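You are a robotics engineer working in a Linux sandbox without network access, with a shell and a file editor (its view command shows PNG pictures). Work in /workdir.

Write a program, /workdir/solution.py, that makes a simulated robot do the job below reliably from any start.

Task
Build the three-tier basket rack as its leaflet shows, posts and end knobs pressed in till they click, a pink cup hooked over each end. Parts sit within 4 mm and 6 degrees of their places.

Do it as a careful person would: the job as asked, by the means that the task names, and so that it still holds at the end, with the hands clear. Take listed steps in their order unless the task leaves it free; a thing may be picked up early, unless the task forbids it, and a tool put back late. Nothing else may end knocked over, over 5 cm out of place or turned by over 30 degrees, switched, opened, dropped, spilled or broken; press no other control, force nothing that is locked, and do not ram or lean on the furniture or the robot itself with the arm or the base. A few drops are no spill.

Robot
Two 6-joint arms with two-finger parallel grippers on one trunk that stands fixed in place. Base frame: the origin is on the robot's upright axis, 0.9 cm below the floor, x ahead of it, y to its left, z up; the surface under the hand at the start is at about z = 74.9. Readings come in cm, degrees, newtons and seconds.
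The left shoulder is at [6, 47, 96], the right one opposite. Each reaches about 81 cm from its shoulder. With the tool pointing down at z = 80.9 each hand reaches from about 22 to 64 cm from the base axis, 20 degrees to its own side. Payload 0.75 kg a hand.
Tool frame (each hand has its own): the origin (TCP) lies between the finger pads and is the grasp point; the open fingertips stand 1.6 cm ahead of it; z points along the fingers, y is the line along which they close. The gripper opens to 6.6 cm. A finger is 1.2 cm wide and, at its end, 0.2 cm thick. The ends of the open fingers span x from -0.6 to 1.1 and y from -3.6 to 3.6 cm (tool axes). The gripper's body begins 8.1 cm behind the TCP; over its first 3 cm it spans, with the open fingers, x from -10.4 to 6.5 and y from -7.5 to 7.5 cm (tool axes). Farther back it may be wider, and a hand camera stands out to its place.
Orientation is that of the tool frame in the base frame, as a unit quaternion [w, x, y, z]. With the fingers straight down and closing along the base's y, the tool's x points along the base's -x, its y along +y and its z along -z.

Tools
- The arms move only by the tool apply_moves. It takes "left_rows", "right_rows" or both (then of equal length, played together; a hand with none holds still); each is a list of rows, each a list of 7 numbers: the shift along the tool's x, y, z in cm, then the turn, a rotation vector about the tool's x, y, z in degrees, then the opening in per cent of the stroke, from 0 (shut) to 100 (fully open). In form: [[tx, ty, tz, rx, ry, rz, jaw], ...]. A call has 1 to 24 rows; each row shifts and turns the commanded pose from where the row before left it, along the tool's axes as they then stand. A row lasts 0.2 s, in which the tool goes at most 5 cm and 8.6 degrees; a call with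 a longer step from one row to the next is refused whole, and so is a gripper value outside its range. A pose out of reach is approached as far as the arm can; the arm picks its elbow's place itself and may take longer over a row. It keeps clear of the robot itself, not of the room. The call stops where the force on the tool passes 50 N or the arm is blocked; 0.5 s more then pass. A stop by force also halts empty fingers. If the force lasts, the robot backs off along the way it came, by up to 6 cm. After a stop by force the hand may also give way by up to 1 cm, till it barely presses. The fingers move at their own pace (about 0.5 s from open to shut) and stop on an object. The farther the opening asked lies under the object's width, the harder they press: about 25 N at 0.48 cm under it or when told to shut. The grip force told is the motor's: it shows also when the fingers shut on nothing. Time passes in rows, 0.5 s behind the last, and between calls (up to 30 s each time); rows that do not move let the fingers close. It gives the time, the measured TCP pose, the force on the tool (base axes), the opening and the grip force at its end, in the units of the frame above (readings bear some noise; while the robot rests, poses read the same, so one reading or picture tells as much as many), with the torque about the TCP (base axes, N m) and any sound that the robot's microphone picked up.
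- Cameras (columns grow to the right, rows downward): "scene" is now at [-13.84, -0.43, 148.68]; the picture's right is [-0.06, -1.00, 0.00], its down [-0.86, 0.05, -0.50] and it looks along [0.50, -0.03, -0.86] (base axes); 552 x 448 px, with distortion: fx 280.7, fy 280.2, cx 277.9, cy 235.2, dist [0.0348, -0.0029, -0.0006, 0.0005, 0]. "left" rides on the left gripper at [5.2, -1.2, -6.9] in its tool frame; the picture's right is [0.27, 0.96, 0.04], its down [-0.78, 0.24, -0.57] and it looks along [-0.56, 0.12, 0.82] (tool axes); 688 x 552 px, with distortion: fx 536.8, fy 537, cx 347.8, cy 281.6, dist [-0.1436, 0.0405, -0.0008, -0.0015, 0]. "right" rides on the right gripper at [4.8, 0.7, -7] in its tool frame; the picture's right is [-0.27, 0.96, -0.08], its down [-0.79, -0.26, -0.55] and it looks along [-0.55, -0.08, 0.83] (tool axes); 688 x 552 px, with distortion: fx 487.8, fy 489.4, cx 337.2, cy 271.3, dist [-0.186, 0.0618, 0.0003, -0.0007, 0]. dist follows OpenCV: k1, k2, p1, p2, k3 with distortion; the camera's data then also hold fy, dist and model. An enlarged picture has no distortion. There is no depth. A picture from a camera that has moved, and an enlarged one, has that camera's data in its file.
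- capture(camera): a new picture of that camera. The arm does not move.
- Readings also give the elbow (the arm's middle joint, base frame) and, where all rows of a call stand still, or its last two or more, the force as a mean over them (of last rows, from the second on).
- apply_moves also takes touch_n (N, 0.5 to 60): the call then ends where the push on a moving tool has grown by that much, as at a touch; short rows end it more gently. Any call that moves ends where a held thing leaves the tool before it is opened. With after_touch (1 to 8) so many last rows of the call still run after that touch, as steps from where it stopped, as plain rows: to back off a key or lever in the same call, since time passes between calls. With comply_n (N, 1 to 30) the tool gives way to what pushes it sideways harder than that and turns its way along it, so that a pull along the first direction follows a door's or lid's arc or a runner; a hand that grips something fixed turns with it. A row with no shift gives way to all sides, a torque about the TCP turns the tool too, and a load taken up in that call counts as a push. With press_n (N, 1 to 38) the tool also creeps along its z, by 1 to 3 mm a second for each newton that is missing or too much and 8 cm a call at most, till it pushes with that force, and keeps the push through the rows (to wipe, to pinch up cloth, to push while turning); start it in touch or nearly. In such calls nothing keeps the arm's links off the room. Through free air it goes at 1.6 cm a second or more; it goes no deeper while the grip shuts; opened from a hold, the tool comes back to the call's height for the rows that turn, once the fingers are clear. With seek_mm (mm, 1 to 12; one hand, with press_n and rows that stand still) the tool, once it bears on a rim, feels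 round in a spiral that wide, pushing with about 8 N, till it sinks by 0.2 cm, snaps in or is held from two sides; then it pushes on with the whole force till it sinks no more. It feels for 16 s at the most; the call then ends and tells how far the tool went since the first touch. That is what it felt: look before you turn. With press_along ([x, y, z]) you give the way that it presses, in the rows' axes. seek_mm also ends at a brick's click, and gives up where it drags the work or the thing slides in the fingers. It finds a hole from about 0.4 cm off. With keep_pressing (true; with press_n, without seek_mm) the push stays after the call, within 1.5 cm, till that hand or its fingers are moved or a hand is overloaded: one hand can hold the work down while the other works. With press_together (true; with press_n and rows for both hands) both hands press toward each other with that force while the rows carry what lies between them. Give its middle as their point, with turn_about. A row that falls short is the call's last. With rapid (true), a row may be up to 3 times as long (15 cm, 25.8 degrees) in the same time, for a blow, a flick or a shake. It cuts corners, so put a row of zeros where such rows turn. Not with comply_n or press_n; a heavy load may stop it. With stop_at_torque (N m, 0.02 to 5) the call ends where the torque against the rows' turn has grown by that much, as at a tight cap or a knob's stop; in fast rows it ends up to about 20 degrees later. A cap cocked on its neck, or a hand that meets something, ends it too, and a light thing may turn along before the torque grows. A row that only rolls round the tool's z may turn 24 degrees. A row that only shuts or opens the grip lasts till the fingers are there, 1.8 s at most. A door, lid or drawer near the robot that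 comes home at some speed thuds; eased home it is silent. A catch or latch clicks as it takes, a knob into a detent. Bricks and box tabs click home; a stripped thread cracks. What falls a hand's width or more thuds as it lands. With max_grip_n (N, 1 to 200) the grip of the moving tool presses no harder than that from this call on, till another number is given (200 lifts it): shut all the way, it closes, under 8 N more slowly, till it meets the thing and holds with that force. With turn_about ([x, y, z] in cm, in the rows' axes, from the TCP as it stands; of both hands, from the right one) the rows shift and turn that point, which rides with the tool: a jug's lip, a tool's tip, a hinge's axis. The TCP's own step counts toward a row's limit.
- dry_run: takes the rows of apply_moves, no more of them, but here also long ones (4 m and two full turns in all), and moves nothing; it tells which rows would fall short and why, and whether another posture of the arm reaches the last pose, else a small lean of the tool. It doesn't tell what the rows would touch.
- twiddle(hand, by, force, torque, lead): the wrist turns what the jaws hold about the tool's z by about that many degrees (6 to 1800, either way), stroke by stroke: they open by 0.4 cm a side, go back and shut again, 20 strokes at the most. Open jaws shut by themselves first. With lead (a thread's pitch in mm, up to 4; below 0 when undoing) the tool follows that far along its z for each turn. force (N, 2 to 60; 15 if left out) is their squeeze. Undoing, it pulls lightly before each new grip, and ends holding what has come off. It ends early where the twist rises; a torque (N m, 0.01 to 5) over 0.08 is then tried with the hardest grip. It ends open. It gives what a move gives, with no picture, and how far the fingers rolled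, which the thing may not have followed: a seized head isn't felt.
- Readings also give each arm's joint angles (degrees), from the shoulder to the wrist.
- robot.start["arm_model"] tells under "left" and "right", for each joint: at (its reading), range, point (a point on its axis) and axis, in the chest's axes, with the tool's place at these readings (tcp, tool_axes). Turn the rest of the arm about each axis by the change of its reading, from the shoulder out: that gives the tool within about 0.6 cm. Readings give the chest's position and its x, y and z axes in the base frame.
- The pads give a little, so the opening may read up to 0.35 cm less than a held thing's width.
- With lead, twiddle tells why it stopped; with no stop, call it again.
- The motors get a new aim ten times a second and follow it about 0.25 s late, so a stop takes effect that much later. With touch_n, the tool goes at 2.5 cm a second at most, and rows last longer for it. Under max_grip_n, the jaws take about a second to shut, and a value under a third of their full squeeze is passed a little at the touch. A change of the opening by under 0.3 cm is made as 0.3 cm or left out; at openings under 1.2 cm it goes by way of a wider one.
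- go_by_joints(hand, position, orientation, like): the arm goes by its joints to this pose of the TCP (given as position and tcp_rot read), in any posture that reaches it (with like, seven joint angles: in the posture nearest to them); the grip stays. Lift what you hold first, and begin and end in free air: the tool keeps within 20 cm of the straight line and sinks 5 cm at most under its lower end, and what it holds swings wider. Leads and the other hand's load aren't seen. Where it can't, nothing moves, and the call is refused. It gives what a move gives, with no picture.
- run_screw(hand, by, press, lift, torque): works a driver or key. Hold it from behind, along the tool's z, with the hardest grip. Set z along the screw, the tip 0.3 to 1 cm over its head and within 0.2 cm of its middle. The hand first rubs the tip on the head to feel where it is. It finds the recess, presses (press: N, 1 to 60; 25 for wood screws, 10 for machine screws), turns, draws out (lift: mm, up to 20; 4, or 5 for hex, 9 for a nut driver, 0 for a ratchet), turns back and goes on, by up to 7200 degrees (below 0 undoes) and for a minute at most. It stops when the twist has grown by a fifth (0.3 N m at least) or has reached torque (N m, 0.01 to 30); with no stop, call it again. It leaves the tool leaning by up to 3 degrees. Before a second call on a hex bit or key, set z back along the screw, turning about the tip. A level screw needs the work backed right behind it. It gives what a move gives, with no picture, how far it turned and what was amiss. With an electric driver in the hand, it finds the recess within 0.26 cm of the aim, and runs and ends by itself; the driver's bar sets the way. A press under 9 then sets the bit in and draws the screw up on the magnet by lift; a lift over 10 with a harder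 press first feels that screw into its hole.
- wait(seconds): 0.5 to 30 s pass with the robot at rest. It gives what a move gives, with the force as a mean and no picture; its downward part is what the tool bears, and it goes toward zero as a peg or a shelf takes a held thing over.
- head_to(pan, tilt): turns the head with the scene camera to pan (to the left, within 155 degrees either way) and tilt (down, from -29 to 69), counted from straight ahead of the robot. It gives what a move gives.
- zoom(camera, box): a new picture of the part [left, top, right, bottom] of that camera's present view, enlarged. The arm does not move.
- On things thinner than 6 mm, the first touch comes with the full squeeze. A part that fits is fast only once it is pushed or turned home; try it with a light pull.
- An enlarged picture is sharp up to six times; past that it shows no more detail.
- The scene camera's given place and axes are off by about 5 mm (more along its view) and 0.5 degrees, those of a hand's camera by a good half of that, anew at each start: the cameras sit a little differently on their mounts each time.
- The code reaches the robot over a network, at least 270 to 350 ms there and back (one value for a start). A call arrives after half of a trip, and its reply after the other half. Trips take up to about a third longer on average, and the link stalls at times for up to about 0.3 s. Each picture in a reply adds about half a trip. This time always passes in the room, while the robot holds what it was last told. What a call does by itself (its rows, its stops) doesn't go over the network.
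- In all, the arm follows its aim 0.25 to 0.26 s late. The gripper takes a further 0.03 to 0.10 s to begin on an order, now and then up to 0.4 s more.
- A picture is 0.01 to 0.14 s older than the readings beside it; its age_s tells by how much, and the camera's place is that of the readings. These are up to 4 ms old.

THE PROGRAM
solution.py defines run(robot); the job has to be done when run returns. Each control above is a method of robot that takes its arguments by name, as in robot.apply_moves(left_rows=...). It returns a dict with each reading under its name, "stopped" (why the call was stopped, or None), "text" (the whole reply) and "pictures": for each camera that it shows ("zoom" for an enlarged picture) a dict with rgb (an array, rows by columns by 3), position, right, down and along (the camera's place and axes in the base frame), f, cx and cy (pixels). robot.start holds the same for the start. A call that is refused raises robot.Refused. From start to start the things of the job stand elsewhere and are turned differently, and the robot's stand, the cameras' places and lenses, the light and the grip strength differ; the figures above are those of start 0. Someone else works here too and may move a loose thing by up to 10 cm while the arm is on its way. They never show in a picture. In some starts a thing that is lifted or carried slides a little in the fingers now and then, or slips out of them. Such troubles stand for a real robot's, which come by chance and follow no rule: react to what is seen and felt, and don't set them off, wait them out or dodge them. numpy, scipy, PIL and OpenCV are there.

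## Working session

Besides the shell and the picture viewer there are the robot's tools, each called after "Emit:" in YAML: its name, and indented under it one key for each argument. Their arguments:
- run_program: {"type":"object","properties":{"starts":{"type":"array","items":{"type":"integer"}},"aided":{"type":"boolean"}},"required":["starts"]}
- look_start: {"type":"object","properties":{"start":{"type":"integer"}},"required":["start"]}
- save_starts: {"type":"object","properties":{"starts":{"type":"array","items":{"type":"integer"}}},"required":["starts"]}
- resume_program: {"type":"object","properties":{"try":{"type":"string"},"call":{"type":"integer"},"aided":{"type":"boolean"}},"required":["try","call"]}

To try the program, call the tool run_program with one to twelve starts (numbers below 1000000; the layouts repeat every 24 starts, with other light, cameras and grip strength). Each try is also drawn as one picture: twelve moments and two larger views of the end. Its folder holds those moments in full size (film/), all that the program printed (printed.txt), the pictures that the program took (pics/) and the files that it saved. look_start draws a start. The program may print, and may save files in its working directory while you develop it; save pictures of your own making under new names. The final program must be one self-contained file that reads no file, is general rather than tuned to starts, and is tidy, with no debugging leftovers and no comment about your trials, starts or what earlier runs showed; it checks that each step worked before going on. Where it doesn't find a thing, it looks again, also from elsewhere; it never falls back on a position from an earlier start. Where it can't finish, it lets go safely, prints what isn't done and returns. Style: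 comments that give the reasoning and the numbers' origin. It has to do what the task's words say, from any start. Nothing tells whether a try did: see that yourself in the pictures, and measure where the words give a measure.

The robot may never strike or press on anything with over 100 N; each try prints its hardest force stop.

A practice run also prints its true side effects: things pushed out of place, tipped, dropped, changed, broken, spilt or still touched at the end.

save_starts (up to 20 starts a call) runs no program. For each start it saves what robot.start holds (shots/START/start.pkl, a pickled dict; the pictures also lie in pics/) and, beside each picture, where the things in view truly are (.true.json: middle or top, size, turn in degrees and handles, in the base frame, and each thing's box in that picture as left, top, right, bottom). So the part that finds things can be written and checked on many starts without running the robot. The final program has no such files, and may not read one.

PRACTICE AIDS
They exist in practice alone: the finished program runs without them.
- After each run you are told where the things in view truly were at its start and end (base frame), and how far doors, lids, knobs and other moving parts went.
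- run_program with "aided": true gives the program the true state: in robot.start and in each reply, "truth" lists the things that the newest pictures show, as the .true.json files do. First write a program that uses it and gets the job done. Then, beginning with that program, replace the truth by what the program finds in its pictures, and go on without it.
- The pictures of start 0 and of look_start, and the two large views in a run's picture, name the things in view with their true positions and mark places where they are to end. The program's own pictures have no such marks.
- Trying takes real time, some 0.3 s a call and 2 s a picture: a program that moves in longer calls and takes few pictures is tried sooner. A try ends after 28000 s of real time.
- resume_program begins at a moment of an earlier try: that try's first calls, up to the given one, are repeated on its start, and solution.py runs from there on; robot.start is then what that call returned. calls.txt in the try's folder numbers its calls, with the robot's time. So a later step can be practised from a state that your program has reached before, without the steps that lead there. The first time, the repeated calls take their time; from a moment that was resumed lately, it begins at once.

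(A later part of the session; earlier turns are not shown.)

```bash
cd /workdir && cat src/30_vision.py
```

```text
# ----------------------------------------------------------------------------
# Vision. Everything is measured the same way: a shape's edges are drawn into
# the pictures, and the poses are shifted till they lie on the edges seen there.
# ----------------------------------------------------------------------------

# Neighbouring samples of one edge err together, so each is trusted to 2 pixels
# only, although an edge is found to about a quarter of a pixel.
EDGE_SIGMA = 2.0


class Frame:
    """An uncertain pose within a parent frame (None: the world)."""

    effects = np.eye(6)

    def __init__(self, T, spread=None, parent=None):
        self.parent = parent
        self.expect(T, spread)

    def expect(self, T, spread=None):
        """spread: six standard deviations or a covariance, in own axes; None fixes the pose."""
        self.T, self.prior = T.copy(), T.copy()
        self.cov = self.info = None
        if spread is not None:
            spread = np.asarray(spread, float)
            self.cov = np.diag(spread ** 2) if spread.ndim == 1 else spread
            self.info = np.linalg.inv(self.cov)

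    @property
    def world(self):
        return self.T if self.parent is None else self.parent.world @ self.T

    def chain(self):
        return [self] + (self.parent.chain() if self.parent else [])

    @property
    def unknown(self):
        return self

    def lack(self):
        return gap(self.T, self.prior)

    def move(self, step):
        self.T = self.T @ nudge(step)


class Flaws:
    """Small unknown errors that several frames share."""

    def __init__(self, spread):
        self.values, self.cov = np.zeros(len(spread)), np.diag(np.square(spread))
        self.info = np.linalg.inv(self.cov)

    def lack(self):
        return -self.values

    def move(self, step):
        self.values = self.values + step


class Flawed(Frame):
    """A frame that flaws move off its reading; effects (6 rows) tells how."""

    def __init__(self, reading, flaws, effects, parent=None):
        self.reading, self.flaws, self.effects, self.parent = reading, flaws, effects, parent

    @property
    def T(self):
        return self.reading @ nudge(self.effects @ self.flaws.values)

    @property
    def unknown(self):
        return self.flaws


class Thing(Frame):
    """A frame with a shape."""

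    def __init__(self, shape, T, spread=None, parent=None):
        super().__init__(T, spread, parent)
        self.shape = shape
        self.sunk = False  # it stands in its wooden holder, which hides its foot
        self.fitted = False  # it has become a part of the rack
        self.clicked = False
        self.origin = None  # the seat that it was taken from
        self._placed = (None, None, None)

    @property
    def pieces(self):
        T = self.world
        if self._placed[0] is not self.shape or not np.array_equal(T, self._placed[1]):
            self._placed = (self.shape, T.copy(), [piece.at(T) for piece in self.shape.pieces])
        return self._placed[2]

    @property
    def middle(self):
        return put(self.world, self.shape.middle)


class Picture(Frame):
    """A picture; as a frame it is its camera (x right, y down, z along the view)."""

    def __init__(self, data, camera=None, grey=None):
        axes = squared(np.array([data["right"], data["down"], data["along"]]).T)
        super().__init__(pose() if camera else pose(data["position"], axes), parent=camera)
        raw = data["rgb"].astype(np.float32)
        self.rgb = cv2.GaussianBlur(raw, (0, 0), 0.7)
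        self.size = np.array(raw.shape[1::-1])
        self.f = np.array([data["f"], data.get("fy", data["f"])])
        self.c = np.array([data["cx"], data["cy"]])
        self.dist = np.array(data.get("dist", np.zeros(5)), float)
        self.grain = max(0.5, 1.5 * float(np.median(abs(raw - self.rgb))))
        self.grey = grey  # the bare table's colour in this camera
        self.robot = None  # the robot's parts, where they were when it was taken
        self._slopes = {}

    def detached(self):
        """Takes the picture off its camera, so that it keeps its pose when the arm moves on."""
        T, self.parent = self.world, None
        self.expect(T)
        return self

    def hsv(self):
        """Hue, strength and light, with the table's grey as white, which undoes the colour cast."""
        return cv2.split(cv2.cvtColor(self.rgb / np.float32(self.grey), cv2.COLOR_RGB2HSV))

    def project(self, local):
        """Pixels of points in the camera's axes, by OpenCV's lens model."""
        x = local[..., :2] / np.maximum(local[..., 2:], 0.3)
        u, v = x[..., :1], x[..., 1:]
        r2 = np.minimum(u * u + v * v, 1.6)
        k1, k2, p1, p2, _ = self.dist
        skew = np.concatenate([2 * p1 * u * v + p2 * (r2 + 2 * u * u), p1 * (r2 + 2 * v * v) + 2 * p2 * u * v], -1)
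        return (x * (1 + k1 * r2 + k2 * r2 * r2) + skew) * self.f + self.c

    def pixels(self, points):
        return self.project(put(inv(self.world), points))

    def rays(self, uv):
        K = np.array([[self.f[0], 0, self.c[0]], [0, self.f[1], self.c[1]], [0, 0, 1]])
        x = cv2.undistortPoints(np.array(uv, float).reshape(-1, 1, 2), K, self.dist).reshape(-1, 2)
        return unit(np.c_[x, np.ones(len(x))]) @ self.world[:3, :3].T

    def at_height(self, uv, z):
        rays, eye = self.rays(uv), self.world[:3, 3]
        return eye + rays * (z - eye[2]) / rays[:, 2:]

    def shows(self, uv, border=4):
        return ((uv > border) & (uv < self.size - 1 - border)).all(axis=-1)

    def colours(self, uv):
        uv = np.asarray(uv, np.float32)
        grid = uv.reshape(len(uv), -1, 2)
        return cv2.remap(self.rgb, grid, None, cv2.INTER_LINEAR,
                         borderMode=cv2.BORDER_REPLICATE).reshape(*uv.shape[:-1], 3)

    def per_cm(self, point):
        return self.f[0] / max(put(inv(self.world), point)[2], 5.0)

    def slopes(self, tint):
        """Edge directions at half size, all clear edges counting alike.

        With a tint they point to where that colour fades. Without, either side
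        may be the brighter one, so the angle is doubled.
        """
        key = None if tint is None else tuple(tint)
        if key not in self._slopes:
            image = cv2.GaussianBlur(self.rgb if tint is None else self.rgb @ tint, (0, 0), 1.1)
            gx, gy = (cv2.Sobel(image, cv2.CV_32F, *d) / 8 for d in ((1, 0), (0, 1)))
            floor = 0.5 + 0.4 * self.grain
            if tint is None:
                field = np.dstack([(gx * gx - gy * gy).sum(2), 2 * (gx * gy).sum(2)])
                field /= ((gx * gx + gy * gy).sum(2) + 3 * floor ** 2)[..., None]
            else:
                field = -np.dstack([gx, gy]) / (np.hypot(gx, gy) + floor)[..., None]
            self._slopes[key] = np.ascontiguousarray(cv2.GaussianBlur(field, (0, 0), 0.8)[::2, ::2])
        return self._slopes[key]


class Sight:
    """The edges of one thing as one picture should show them."""

    def __init__(self, picture, thing, screens=()):
        self.picture, self.thing = picture, thing
        self.screens = [other for other in screens if other is not thing]
        self.support, self.count = 0.0, 0

    @property
    def tolerance(self):
        """The miss in pixels that still counts as a match; the shapes are good to about 0.4 mm."""
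        return float(np.clip(0.04 * self.picture.per_cm(self.thing.middle), 1.3, 2.0))

    def draw(self, T=None, border=4):
        picture = self.picture
        T = self.thing.world if T is None else T
        eye = picture.world[:3, 3]
        points, along, outward = self.thing.shape.edges(put(inv(T), eye))
        M = inv(picture.world) @ T
        uv = picture.project(put(M, points))
        keep = picture.shows(uv, border) & (put(M, points)[:, 2] > 4)
        if self.thing.sunk:
            keep &= ~self.thing.shape.buried(points)
        ray = unit(put(T, self.thing.shape.middle) - eye)
        pieces = [piece for other in self.screens
                  if norm(np.cross(ray, other.middle - eye)) < other.shape.radius + 1.5 * self.thing.shape.radius
                  for piece in other.pieces]
        # The line of sight ends 3 mm short, so that a thing is not hidden by what it merely touches.
        world = put(T, points[keep])
        keep[keep] = ~hidden(pieces, eye, world + 0.3 * unit(eye - world), 0.06)
        self.points, self.uv = points[keep], uv[keep]
        tangent = unit(picture.project(put(M, self.points + 0.01 * along[keep])) - self.uv)
        self.normal = np.c_[tangent[:, 1], -tangent[:, 0]]
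        out = picture.project(put(M, self.points + 0.01 * outward[keep])) - self.uv
        self.normal[(out * self.normal).sum(1) < 0] *= -1
        return len(self.points)

    def scores(self, reach, field):
        """How well the drawn edges match at each shift (in steps of 2 pixels) up to reach.

        field holds the picture's slopes and, as a third layer or not at all, where it has the thing's colour.
        """
        r = int(reach / 2) + 1
        cells, inner = (np.round((self.uv - k * self.normal) / 2).astype(int) for k in (0, 2))
        low, high = cells.min(0) - 2, cells.max(0) + 3
        n = self.normal
        if self.thing.shape.tint is None:
            n = np.c_[n[:, 0] ** 2 - n[:, 1] ** 2, 2 * n[:, 0] * n[:, 1]]
        template = np.zeros((*(high - low)[::-1], field.shape[2]), np.float32)
        np.add.at(template[..., :2], tuple((cells - low).T[::-1]), n)
        np.add.at(template[..., 2:], tuple((inner - low).T[::-1]), 0.6)
        window = cv2.warpAffine(field, np.c_[np.eye(2), r - low], tuple(int(v) for v in high - low + 2 * r),
                                flags=cv2.INTER_NEAREST)
        _, score, _, at = cv2.minMaxLoc(cv2.matchTemplate(window, template, cv2.TM_CCORR))
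        return score / (len(cells) + 10), 2.0 * (np.array(at) - r)

    def slide(self, reach_cm, poses=(None,)):
        """Finds the thing roughly: the best of the poses, slid about in the picture."""
        reach = reach_cm * self.picture.per_cm(self.thing.middle)
        best = (0.0, None, None)
        for T in poses:
            if self.draw(T, border=-reach / 2) < 12:
                continue
            score, shift = self.scores(reach, self.picture.slopes(self.thing.shape.tint))
            if score > best[0]:
                best = (score, T, shift)
        score, T, shift = best
        if shift is None:
            self.points = self.points[:0]
        else:
            self.draw(T, border=-reach / 2)
            self.found, self.weight = self.uv + shift, np.ones(len(self.uv))
        return score, T

    def snap(self, reach):
        """Finds each edge sample's edge within reach pixels along its normal."""
        if not self.draw():
            return
        steps = np.arange(-reach - 1, reach + 1.01, 0.5)
        line = self.uv[:, None] + steps[None, :, None] * self.normal[:, None]
        side = 1.5 * self.normal[:, None, ::-1] * [1, -1]
        colours = sum(self.picture.colours(line + k * side) for k in (-1, 0, 1)) / 3
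        fall = colours[:, :-2] - colours[:, 2:]
        tint = self.thing.shape.tint
        fall = norm(fall, axis=2) / 1.4 if tint is None else fall @ tint
        before, here, after, steps = fall[:, :-2], fall[:, 1:-1], fall[:, 2:], steps[2:-2]
        least = 0.6 + 0.6 * self.picture.grain
        peaks = np.where((here >= before) & (here > after) & (here > least), here, 0.0)
        # The root keeps a strong edge nearby from outbidding the thing's own, weaker one.
        pick = np.arange(len(peaks)), (np.sqrt(peaks) * np.exp(-0.5 * (steps / reach) ** 2)).argmax(1)
        bend = np.minimum(before[pick] - 2 * here[pick] + after[pick], -1e-6)
        offset = steps[pick[1]] + 0.25 * np.clip((before[pick] - after[pick]) / bend, -1, 1)
        self.found = self.uv + offset[:, None] * self.normal
        self.weight = np.minimum(peaks[pick] / (3 * least), 1.0)

    def misses(self):
        """Each sample's miss in pixels, its place in the world and the miss's gradient there."""
        world = put(self.thing.world, self.points)
        uv = self.picture.pixels(world[None] + np.vstack([np.zeros(3), 0.01 * np.eye(3)])[:, None])
        miss = ((uv - self.found) * self.normal).sum(2)
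        return miss[0], world, (miss[1:] - miss[0]).T / 0.01


def unknowns(sights):
    found = dict.fromkeys(frame.unknown for s in sights for frame in s.thing.chain() + s.picture.chain())
    return [unknown for unknown in found if unknown.info is not None]


def adjust(sights, tolerance, rounds=3):
    """Robust Gauss-Newton steps on all that is uncertain behind the sights."""
    slots, size = {}, 0
    for unknown in unknowns(sights):
        slots[unknown] = slice(size, size + len(unknown.info))
        size += len(unknown.info)
    for _ in range(rounds if size else 0):
        A, b = np.zeros((size, size)), np.zeros(size)
        for unknown, slot in slots.items():
            A[slot, slot] = unknown.info
            b[slot] = unknown.info @ unknown.lack()
        for sight in sights:
            if not len(sight.points):
                continue
            miss, world, slope = sight.misses()
            J = np.zeros((len(miss), size))
            for sign, chain in ((1, sight.thing.chain()), (-1, sight.picture.chain())):
                for frame in chain:
                    if frame.unknown in slots:
                        W = frame.world
                        moment = np.radians(np.cross(world - W[:3, 3], slope))
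                        own = np.c_[slope @ W[:3, :3], moment @ W[:3, :3]]
                        J[:, slots[frame.unknown]] += sign * own @ frame.effects
            weight = sight.weight / (1 + (miss / tolerance) ** 2) ** 2 / EDGE_SIGMA ** 2
            A += J.T @ (J * weight[:, None])
            b -= J.T @ (miss * weight)
        cov = np.linalg.inv(A)
        step = cov @ b
        for unknown, slot in slots.items():
            unknown.move(step[slot])
            unknown.cov = cov[slot, slot]


def refine(sights, reaches=(7, 4, 2.5, 2.5)):
    """Fits the sights' frames, and notes the share of each sight's edges that was found."""
    for reach in reaches:
        for sight in sights:
            sight.snap(reach)
        adjust(sights, 0.6 * reach)
    for sight in sights:
        sight.count = len(sight.points)
        if sight.count:
            # Without a tint any edge counts, and grain alone makes faint ones: these count less.
            worth = sight.weight if sight.thing.shape.tint is None else np.minimum(2 * sight.weight, 1)
            sight.support = float(np.mean(worth * (abs(sight.misses()[0]) < sight.tolerance)))


def support(sights):
    return sum(s.support * s.count for s in sights) / (sum(s.count for s in sights) + 5)


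def locate(sights, reach_cm, tries=10, enough=0.88):
    """Fits from several first guesses, drawn from the frames' spreads, and keeps the best.

    One fit alone can settle a little way along a wall, where most edges still match.
    """
    frames = unknowns(sights)
    first = [frame.T.copy() for frame in frames]
    expected = sum(sight.draw() for sight in sights)
    fullest = sorted(sights, key=lambda sight: len(sight.points))[-1:]
    dice = np.random.default_rng(1)
    best = (-np.inf, first)
    for attempt in range(tries):
        for frame, T in zip(frames, first):
            scatter = np.linalg.cholesky(np.linalg.inv(frame.info)) @ dice.normal(size=6)
            frame.T = T @ nudge(scatter * (attempt > 2))
        if attempt:
            # A sight that shows little may slide to the wrong place, so every other guess does without those.
            leading = sights if attempt % 2 else fullest
            for sight in leading:
                sight.slide(reach_cm)
            adjust(leading, 200.0)
        refine(sights, (12, 8, 5, 3) if attempt else (6, 4, 3))
        share = support(sights) * min(1, sum(sight.count for sight in sights) / (0.8 * expected + 1))
        strain = sum(gap(f.prior, f.T) @ f.info @ gap(f.prior, f.T) for f in frames)
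        if share - 0.002 * strain > best[0]:
            best = (share - 0.002 * strain, [frame.T.copy() for frame in frames])
        if best[0] > enough:
            break
    for frame, T in zip(frames, best[1]):
        frame.T = T
    refine(sights, (3, 2.5))
```

```bash
cd /workdir && cat src/40_arm.py src/45_finding.py
```

```text
# ----------------------------------------------------------------------------
# The robot: its link and its arms.
# ----------------------------------------------------------------------------

STROKE = 6.6
# Lengths and limits (less a margin) of the arm that robot.start["arm_model"] describes.
# Its upper arm is cranked, so the elbow is straight at a reading of CRANK.
UPPER_ARM, FOREARM, HAND, CRANK = 30.59, 30.0, 20.0, 11.31
JOINT_LOW = np.array([-120, -70, 0, -100, 14, -168])
JOINT_HIGH = np.array([120, 66, 160, 100, 120, 168])
# Farther from the shoulder the wrist has so little lever on the elbow that the
# elbow's friction alone reads as a force near the robot's stop at 50 N.
WRIST_REACH = 58.3
DOWN = np.diag([-1.0, 1.0, -1.0])
# What may be off in an arm, and by how much (degrees or cm): each joint's zero, the
# shoulder's place, the two long links, the lean of the base, and the tool's own pose.
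FLAW_SPREAD = np.array([1, 0.6, 0.6, 2.5, 1.5, 2] + [0.4] * 3 + [0.1] * 2 + [0.3] * 2 + [0.2] * 3 + [0.5] * 3)
# What those flaws leave unexplained of the tool's pose.
PLAY = np.array([0.04, 0.04, 0.04, 0.12, 0.12, 0.12])
# How far each joint trails its aim by friction (degrees, at 50 cm of reach) and how stiff
# it is (N m per radian), as its readings show when it goes to and fro and when it presses.
FRICTION = np.array([0.12, 1.05, 0.4, 0.15, 0.2, 0.2])
STIFFNESS = np.array([43, 230, 200, 12, 32, 12])


class Setback(Exception):
    """A step did not work; it may when it is begun anew."""


class Link:
    """The robot, with its latest readings and, by ear, the number of push fits that are home."""

    def __init__(self, robot):
        self.robot, self.state = robot, robot.start
        self.clicks = 0

    def call(self, name, **arguments):
        try:
            reply = getattr(self.robot, name)(**arguments)
        except self.robot.Refused as refusal:
            raise Setback(f"{name} was refused: {refusal}") from None
        if "left_position" in reply:
            self.state = reply
        heard = str(reply.get("heard"))
        self.clicks += heard.count("snap") + heard.count("click") - heard.count("pop")
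        return reply


class Arm:
    """One arm. Poses are true ones in the world unless they are called readings or aims."""

    def __init__(self, link, side):
        self.link, self.side = link, side
        start = link.robot.start
        self.sign = 1 if side == "left" else -1
        self.shoulder = np.array(start["arm_model"][side]["point"][1]) + start["chest position"]
        self.aim, self.opening = self.reading(), STROKE
        self.slack, self.astray = np.zeros(6), True
        self.grey = None
        self.flaws = Flaws(FLAW_SPREAD)
        self.tool = Thing(Fingers(self.width), self.aim)
        self.camera = Picture(start["pictures"][side])
        self.camera.parent = self.tool
        # The task gives the hand cameras' error as some 3 mm and 0.3 degrees.
        self.camera.expect(inv(self.aim) @ self.camera.T, [0.2, 0.2, 0.3, 0.25, 0.25, 0.3])
        lens = put(self.camera.T, -1.2 * Z)
        self.body = Thing(Shape("hand", 1.0, [
            corners((-3.4, 3.4), (-7.5, 7.5), (-11.1, -8.1)), corners((-11.2, -3), (-2.4, 2.4), (-14.5, -9.5)),
            corners((-3.3, 3.3), (-3.3, 3.3), (-23, -11)), put(self.camera.T, corners((-1, 1), (-1, 1), (-2.2, -0.2)))
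        ], []), pose(), parent=self.tool)
        self.body_balls = np.array([[x, y, -9.6, 1.8] for x in (-1.7, 1.7) for y in (-6, -3, 0, 3, 6)]
                                   + [[0, 0, z, 3.4] for z in (-13.5, -17, -20)]
                                   + [[-8.4, 0, -11.9, 3.3], [*lens, 1.7]])
        self.finger_cloud = Fingers(1.0).cloud
        self.home = pose([28, 44 * self.sign, 113], DOWN)
        self.held = None
        self.refresh()

    # --- readings

    def reading(self):
        w, x, y, z = self.link.state[self.side + "_tcp_rot"]
        return pose(self.link.state[self.side + "_position"], Rotation.from_quat([x, y, z, w]).as_matrix())

    @property
    def width(self):
        return self.link.state[self.side + "_width"]

    @property
    def force(self):
        return np.array(self.link.state[self.side + "_wrist_force"])

    @property
    def lead(self):
        """How far the aim lies above the tool; it shrinks when the tool meets something below."""
        return self.aim[2, 3] - self.reading()[2, 3]

    @property
    def at_home(self):
        return norm((self.aim - self.home)[:3, 3]) < 3

    def refresh(self):
        self.tool.shape = Fingers(self.width)
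        self.tool.expect(self.corrected(self.reading()))

    # --- kinematics: waist, shoulder, elbow, forearm roll, wrist pitch, wrist roll

    def stretch(self, T):
        return norm(T[:3, 3] - HAND * T[:3, 2] - self.shoulder)

    def joints(self, T):
        wrist = T[:3, 3] - HAND * T[:3, 2] - self.shoulder
        bend = np.arccos(np.clip((wrist @ wrist - UPPER_ARM ** 2 - FOREARM ** 2) / (2 * UPPER_ARM * FOREARM), -1, 1))
        lean = (np.arctan2(norm(wrist[:2]), wrist[2])
                - np.arctan2(FOREARM * np.sin(bend), UPPER_ARM + FOREARM * np.cos(bend)))
        M = (turn(Z * heading(wrist)) @ turn(Y * np.degrees(lean + bend))).T @ T[:3, :3]
        hand = np.degrees([np.arctan2(M[1, 2], M[0, 2]), np.arccos(np.clip(M[2, 2], -1, 1)),
                           np.arctan2(M[2, 1], -M[2, 0])])
        return np.r_[heading(wrist), np.degrees(lean) - CRANK, np.degrees(bend) + CRANK, hand]

    def links(self, q):
        """The tool's pose at joint angles q, and a point and the axis of each joint."""
        waist = turn(Z * q[0])
        forearm = waist @ turn(Y * (q[1] + q[2]))
        rolled = forearm @ turn(Z * q[3])
        R = rolled @ turn(Y * q[4]) @ turn(Z * q[5])
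        elbow = self.shoulder + UPPER_ARM * (waist @ turn(Y * (q[1] + CRANK)))[:, 2]
        wrist = elbow + FOREARM * forearm[:, 2]
        points = np.array([self.shoulder, self.shoulder, elbow, wrist, wrist, wrist])
        axes = np.array([Z, waist[:, 1], waist[:, 1], forearm[:, 2], rolled[:, 1], R[:, 2]])
        return pose(wrist + HAND * R[:, 2], R), points, axes

    def flaw_effects(self, reading):
        """How each flaw of the arm (see FLAW_SPREAD) moves the tool off its reading, in the tool's axes."""
        q = self.joints(reading)
        T, points, axes = self.links(q)
        p, R = T[:3, 3], T[:3, :3]
        joint = np.c_[np.radians(np.cross(axes, p - points)), axes]
        shifts = np.vstack([np.eye(3), unit(np.diff(points[1:4], axis=0))])
        world = np.vstack([joint, np.c_[shifts, np.zeros((5, 3))],
                           np.c_[np.radians(np.cross([X, Y], p - self.shoulder)), [X, Y]]])
        return np.c_[np.c_[world[:, :3] @ R, world[:, 3:] @ R].T, np.eye(6)]

    def corrected(self, reading):
        return reading @ nudge(self.flaw_effects(reading) @ self.flaws.values)

    def reading_for(self, T):
        reading = T
        for _ in range(3):
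            reading = T @ inv(nudge(self.flaw_effects(reading) @ self.flaws.values))
        return reading

    def strain(self, T):
        """0 for a pose that the arm takes with ease, up to about 1 at its limits, infinite beyond."""
        if self.stretch(T) > WRIST_REACH + 2 or T[2, 2] > 0.2:
            return np.inf
        reading = T @ inv(nudge(self.flaw_effects(T) @ self.flaws.values))
        q = self.joints(reading)
        room = min((q - JOINT_LOW).min() / 15, (JOINT_HIGH - q).min() / 15, (WRIST_REACH - self.stretch(reading)) / 4)
        return np.inf if room < 0 else max(0.0, 1 - room) ** 2

    def balls(self, T, width):
        """Balls (x, y, z, radius) that cover the fingers, the hand and the forearm at tool pose T."""
        fingers = self.finger_cloud + np.sign(self.finger_cloud[:, 1:2]) * Y * (width - 1.0) / 2
        elbow, wrist = self.links(self.joints(T))[1][2:4]
        return np.vstack([np.c_[put(T, fingers), np.zeros(len(fingers))],
                          np.c_[put(T, self.body_balls[:, :3]), self.body_balls[:, 3]],
                          np.c_[np.linspace(elbow, wrist, 7), np.full(7, 4.5)]])

    def forearm(self):
        elbow, wrist = self.links(self.joints(self.tool.T))[1][2:4]
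        tube = lathe([(3.5, 0), (3.5, FOREARM)])
        return Thing(Shape("forearm", 1.0, [tube], []), pose(elbow, swing(Z, wrist - elbow)))

    # --- motion

    def friction(self):
        """The shoulder's friction grows with the lever of the arm's weight."""
        return FRICTION * [1, norm((self.aim[:3, 3] - self.shoulder)[:2]) / 50, 1, 1, 1, 1]

    def trail(self, aims):
        """The poses that the tool takes on its way through the aims, rather too low than too high.

        Joints that lift the arm trail by their friction and sag by as much again.
        """
        q = self.joints(self.reading())
        for aim in aims:
            wanted, reach = self.joints(aim), norm((aim[:3, 3] - self.shoulder)[:2])
            q = np.clip(q, wanted, wanted + [0, 0.5 + reach / 20, 1.2, 0, 0.8, 0])
            yield self.corrected(self.links(q)[0])

    def play(self, aims, opening=None, rest=1):
        """Sends the arm through a list of aims, one row each; rest rows stand still at the end."""
        if opening is not None:
            self.opening = float(np.clip(opening, 0, STROKE))
        aims = list(aims)
        aims += [aims[-1] if aims else self.aim] * rest
        for first in range(0, len(aims), 24):
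            part = [self.aim] + aims[first:first + 24]
            rows = [[float(v) for v in gap(a, b)] + [100 * self.opening / STROKE] for a, b in zip(part, part[1:])]
            reply = self.link.call("apply_moves", **{self.side + "_rows": rows})
            for change in np.diff([self.joints(aim) for aim in part], axis=0):
                self.slack = np.clip(self.slack + change, -self.friction(), self.friction())
            self.aim = self.reading() if reply["stopped"] else part[-1]
            self.astray |= bool(reply["stopped"]) or "out of reach" in reply["text"]
            if "out of reach" in reply["text"]: print('   SHORT', reply["text"].split("arm can:")[1][:130])  # DEV
            self.refresh()
            if reply["stopped"]:
                raise Setback(f"the {self.side} arm was stopped: {reply['stopped']}")

    def resync(self):
        """Makes the robot's commanded pose, which no reading tells, the pose that is read."""
        if self.astray:
            reading = self.reading()
            x, y, z, w = Rotation.from_matrix(reading[:3, :3]).as_quat().tolist()
            with contextlib.suppress(Setback):
                self.link.call("go_by_joints", hand=self.side, position=reading[:3, 3].tolist(),
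                               orientation=[w, x, y, z])
                self.aim, self.slack, self.astray = reading, np.zeros(6), False
                self.refresh()

    def steer(self, goal, pace=1.0, push=0.0):
        """Goes straight to the goal, and adds push newtons to its downward push there.

        The aims keep their present lead over the readings. A joint that has to
        turn the other way first gets its aim across its band of friction, or it
        would start late and the tool would swerve.
        """
        now, wanted = self.reading(), self.reading_for(goal)
        q = self.joints(now)
        change = self.joints(wanted) - q
        lead = self.joints(self.aim) - q
        lead += (self.friction() * np.sign(change) - self.slack) * np.minimum(abs(change) / 0.8, 1)
        _, points, axes = self.links(q)
        lead += np.degrees(np.cross(axes, (now[:3, 3] - points) / 100) @ (-push * Z) / STIFFNESS)
        aims = [self.links(self.joints(T) + lead)[0] for T in between(now, wanted, pace)]
        self.play(between(self.aim, aims[0], 4.0) + aims[1:])

    def sweep(self, readings, pace=4.0):
        """Aims through the readings, straight in the joints; a halt at each keeps the tool from cutting corners."""
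        aims = []
        for a, b in zip(readings, readings[1:]):
            qa, qb = self.joints(a), self.joints(b)
            count = 1
            while True:
                leg = [self.links(qa + (qb - qa) * t)[0] for t in np.linspace(0, 1, count + 1)]
                steps = np.array([gap(c, d) for c, d in zip(leg, leg[1:])])
                excess = max(norm(steps[:, :3], axis=1).max() / pace, norm(steps[:, 3:], axis=1).max() / 8)
                if excess <= 1:
                    break
                count = int(count * excess) + 1
            aims += leg[not aims:]
        return aims

    def picture(self):
        """A picture from the hand's camera, which hangs on the tool's frame as it is now."""
        return Picture(self.link.call("capture", camera=self.side)["pictures"][self.side], self.camera, self.grey)


# ----------------------------------------------------------------------------
# The scene camera, and finding parts in its pictures.
# ----------------------------------------------------------------------------

SURFACE = 74.9  # the height of the work as the task gives it; the true one is measured
# Ranges of hue, with their limits midway between the kit's colours.
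HUES = {"wood": (10, 70), "green": (120, 186), "blue": (188, 227), "purple": (228, 280), "cup": (320, 368)}
# The place of work is searched in cells of 8 cm, within which the perspective changes too little to matter.
CELLS = list(itertools.product(range(23, 84, 8), range(-52, 46, 8)))


def shape_of(kind, scale):
    if kind in Basket.COLOURS:
        return Basket(kind, scale)
    return {"divider": Divider, "cup": Cup}[kind](scale) if kind in ("divider", "cup") else Pegged(kind, scale)


def resting(shape, R):
    """The pose in which a shape, turned by R, rests on z = 0 with its middle over the origin."""
    return pose([*-(R @ shape.middle)[:2], -(shape.points @ R[2]).min()], R)


def stances(shape):
    """The ways in which a part may rest: (in its holder or not, poses), the usual ones first."""
    def all_round(leans, step, period=360):
        return [resting(shape, turn(Z * yaw) @ turn(lean)) for lean in leans for yaw in np.arange(0, period, step)]

    if isinstance(shape, Basket):
        return [(False, all_round([0 * X], 5, 180))]
    if isinstance(shape, Cup):
        return [(False, all_round([0 * X], 9)), (False, all_round([-90 * Y, 81 * Y, 90 * X, -90 * X, 180 * X], 10))]
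    # The holders keep dividers 5.5 mm and pegs 2 mm above the mat.
    if isinstance(shape, Divider):
        return [(True, [raised(T, 0.55) for T in all_round([0 * X], 3, 180)]),
                (False, all_round([90 * X], 4, 180) + all_round([45 * X], 4))]
    standing = (True, [raised(resting(shape, np.eye(3)), 0.2)])
    if shape.kind == "knob":
        return [standing, (False, all_round([180 * X], 360) + all_round([65 * X, 100 * X, 145 * X], 24))]
    return [standing, (False, all_round([92 * X], 8)),
            (False, all_round([15 * X], 30) + all_round([32 * X], 15) + all_round([72 * X, 108 * X], 8))]


def loosen(thing, slack):
    """Lets fits shift a resting thing by about slack, and lift or tip it as far as such a thing may be."""
    lean = 1.0 if thing.sunk else 30 / thing.shape.radius
    R = np.kron(np.eye(2), thing.world[:3, :3])
    spread = np.array([slack, slack, 0.15 if thing.sunk else 0.5, lean, lean, 60 * slack / thing.shape.radius])
    thing.expect(thing.T, R.T @ np.diag(spread ** 2) @ R)


def silhouette(picture, things):
    mask = np.zeros(picture.size[::-1], np.uint8)
    for thing in things:
        for piece in thing.pieces:
            cv2.fillConvexPoly(mask, cv2.convexHull(picture.pixels(piece.points).round().astype(np.int32)), 1)
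    return mask > 0


def share_in(mask, uv):
    return ndimage.map_coordinates(mask, uv.T[::-1], order=0).mean()


def merit(sight, stain, wood):
    """How well a fitted sight is borne out, 1 at best: by its edges and by the colours beside them."""
    thing, shape = sight.thing, sight.thing.shape
    if sight.count < 20:
        return 0.0
    if isinstance(shape, Pegged) and thing.sunk:
        if share_in(wood, sight.picture.pixels(put(thing.world, ring(1.7 * shape.scale, 0)))) < 0.2:
            return 0.0
    inside = min(1.0, share_in(stain, sight.uv - 2.5 * sight.normal) / (0.5 if shape.tint is None else 0.7))
    # White that runs on beyond a knob's outline belongs to its peg, or to some other thing.
    spill = share_in(stain, sight.uv + 4 * sight.normal) if shape.kind == "knob" else 0.0
    return sight.support * inside - 0.7 * spill


def fair_merit(thing):
    """Grey and white are everywhere, so out of their holders such parts have to show nearly their whole outline."""
    return 0.55 if thing.shape.tint is not None else 0.68 if thing.sunk else 0.78


def guesses(probe, poses, stain, cells, ground):
    """Rough poses of the probe's thing in the cells, the likeliest first."""
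    picture, shape = probe.picture, probe.thing.shape
    field = np.dstack([picture.slopes(shape.tint), np.float32(stain[::2, ::2])])
    busy = stain[::2, ::2] & ((norm(field[..., :2], axis=2) > 0.4) | (shape.tint is not None))
    out = []
    for x, y in cells:
        spot = np.array([x, y, ground(x, y)])
        per_cm = picture.per_cm(spot)
        centre = picture.pixels(spot + put(poses[0], shape.middle)) / 2
        (left, top), (right, bottom) = np.maximum([centre - 2.4 * per_cm, centre + 2.4 * per_cm], 0).astype(int)
        if busy[top:bottom, left:right].sum() < 0.012 * (shape.radius * per_cm) ** 2 or per_cm > 50:
            continue
        for T in poses:
            if probe.draw(pose(spot) @ T, border=-60) > 12:
                score, shift = probe.scores(4.5 * per_cm, field)
                middle, at = put(T, shape.middle), spot
                for _ in range(2):
                    at = picture.at_height(picture.pixels(spot + middle) + shift, ground(*at[:2]) + middle[2])[0]
                out.append((score, pose(at - middle) @ T))
    return [T for _, T in sorted(out, key=lambda guess: -guess[0])]


class Head:
    """The scene camera. It is turned to the work once and then stays, so its error stays too."""

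    def __init__(self, link):
        self.link = link
        link.call("head_to", pan=0, tilt=52)
        self.view = Picture(link.call("capture", camera="scene")["pictures"]["scene"])
        bare_table = corners(range(24, 34), range(-30, 30, 2), [SURFACE])
        self.grey = np.median(self.view.colours(self.view.pixels(bare_table)), axis=0)
        self.hues = dict(HUES)

    def enlarge(self, centre, share):
        half = self.view.size * share / 2
        centre = np.clip(centre, half, self.view.size - half)
        box = [int(v) for v in np.r_[centre - half, centre + half]]
        return self.link.call("zoom", camera="scene", box=box)["pictures"]["zoom"]

    def zoom(self, things, margin=1.5):
        """An enlarged picture that holds the things, and is still sharp (6 times at most)."""
        uv = self.view.pixels(np.vstack([put(thing.world, thing.shape.points) for thing in things]))
        span = np.ptp(uv, axis=0) + 2 * margin * self.view.per_cm(things[0].middle)
        share = np.clip((span / self.view.size).max(), 1 / 6, 0.99)
        return Picture(self.enlarge((uv.min(0) + uv.max(0)) / 2, share), self.view, self.grey)

    def overview(self):
        return Picture(self.enlarge(self.view.pixels([55, -4, SURFACE]), 0.65), self.view, self.grey)

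    def survey(self):
        """The whole place of work as one picture, joined from six that are enlarged four times."""
        middle = self.view.pixels([48, -4, SURFACE])
        return self.join([self.enlarge(middle + 0.24 * self.view.size * step, 0.25)
                          for step in itertools.product((-1, 0, 1), (-0.5, 0.5))])

    def join(self, tiles):
        f = 4 * self.view.f[0]
        firsts = np.array([-np.array([tile["cx"], tile["cy"]]) * f / tile["f"] for tile in tiles])
        lasts = firsts + [np.array(tile["rgb"].shape[1::-1]) * f / tile["f"] for tile in tiles]
        origin = firsts.min(0)
        size = tuple(int(v) for v in lasts.max(0) - origin)
        rgb = np.zeros((*size[::-1], 3), np.uint8)
        for tile, first in zip(tiles, firsts):
            cv2.warpAffine(tile["rgb"], np.c_[np.eye(2) * f / tile["f"], first - origin], size, rgb,
                           borderMode=cv2.BORDER_TRANSPARENT)
        data = {**tiles[0], "rgb": rgb, "f": f, "fy": f, "cx": -origin[0], "cy": -origin[1]}
        picture = Picture(data, self.view, self.grey)
        if "divider" not in self.hues:
            # Wood and yellow lie only some 17 degrees of hue apart, less than the light shifts both.
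            u, v = picture.pixels(corners(np.arange(36, 58, 0.3), np.arange(-42, 36, 0.3), [SURFACE + 2])).astype(int).T
            hues = picture.hsv[0][v, u][self.stain(picture, "wood")[v, u]]
            split = np.percentile(hues, [20, 85]).mean()
            self.hues.update(wood=(split - 17, split), divider=(split, 70))
        return picture

    def stain(self, picture, kind):
        """Where the picture has a kind's colour."""
        hue, strength, light = picture.hsv
        if kind in self.hues:
            low, high = self.hues[kind]
            return ((hue - low) % 360 < high - low) & (strength > 0.2) & (strength * light > 0.2)
        if kind == "short post":
            return (strength < 0.3) & (light > 0.4) & (light < 1.3)
        return (strength < 0.2) & (light > 1.15)

    def search(self, picture, shape, known, cells, ground):
        """Offers what looks like a thing of that shape, the likeliest first, each with its merit.

        known is asked anew after each offer for the things that are accounted for.
        """
        colour, wood = self.stain(picture, shape.kind), self.stain(picture, "wood")
        offered, trials = [], {}

        def unexplained():
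            return colour & ~silhouette(picture, [t for t in known() if not isinstance(t.shape, Basket)])

        def judge(things):
            stain = unexplained()
            twins = offered + [t.middle for t in known() if t.shape.kind == shape.kind]
            for thing in things:
                thing.T = thing.prior.copy()
                sight = Sight(picture, thing, known())
                refine([sight], (8, 5, 3, 2.5))
                new = all(norm(thing.middle - middle) > 1.2 for middle in twins)
                trials[thing] = merit(sight, stain, wood) if new else 0.0

        def offers(allowance):
            while trials:
                best = max(trials, key=lambda t: trials[t] - fair_merit(t))
                if trials[best] < fair_merit(best) - allowance:
                    return
                offered.append(best.middle)
                print('   ?', shape.kind, round(trials[best], 2), best.middle, round(angle(best.T[:3, 2], Z)))  # DEV
                yield best, trials.pop(best)
                judge([t for t in trials if trials[t] > 0.3 and norm(t.middle - offered[-1]) < 2 * shape.radius])

        for sunk, poses in stances(shape):
            probe, count = Sight(picture, Thing(shape, pose())), None
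            probe.thing.sunk = sunk
            # A cell gives one guess for each pose, so another pass may find a neighbour.
            while count != len(offered):
                count = len(offered)
                things = [Thing(shape, T) for T in guesses(probe, poses, unexplained(), cells, ground)[:40]]
                for thing in things:
                    thing.sunk = sunk
                    loosen(thing, 1.0)
                judge(things)
                yield from offers(0.0)
        # From close by, chance makes fewer outlines.
        if picture.parent is not self.view:
            yield from offers(0.12)
```

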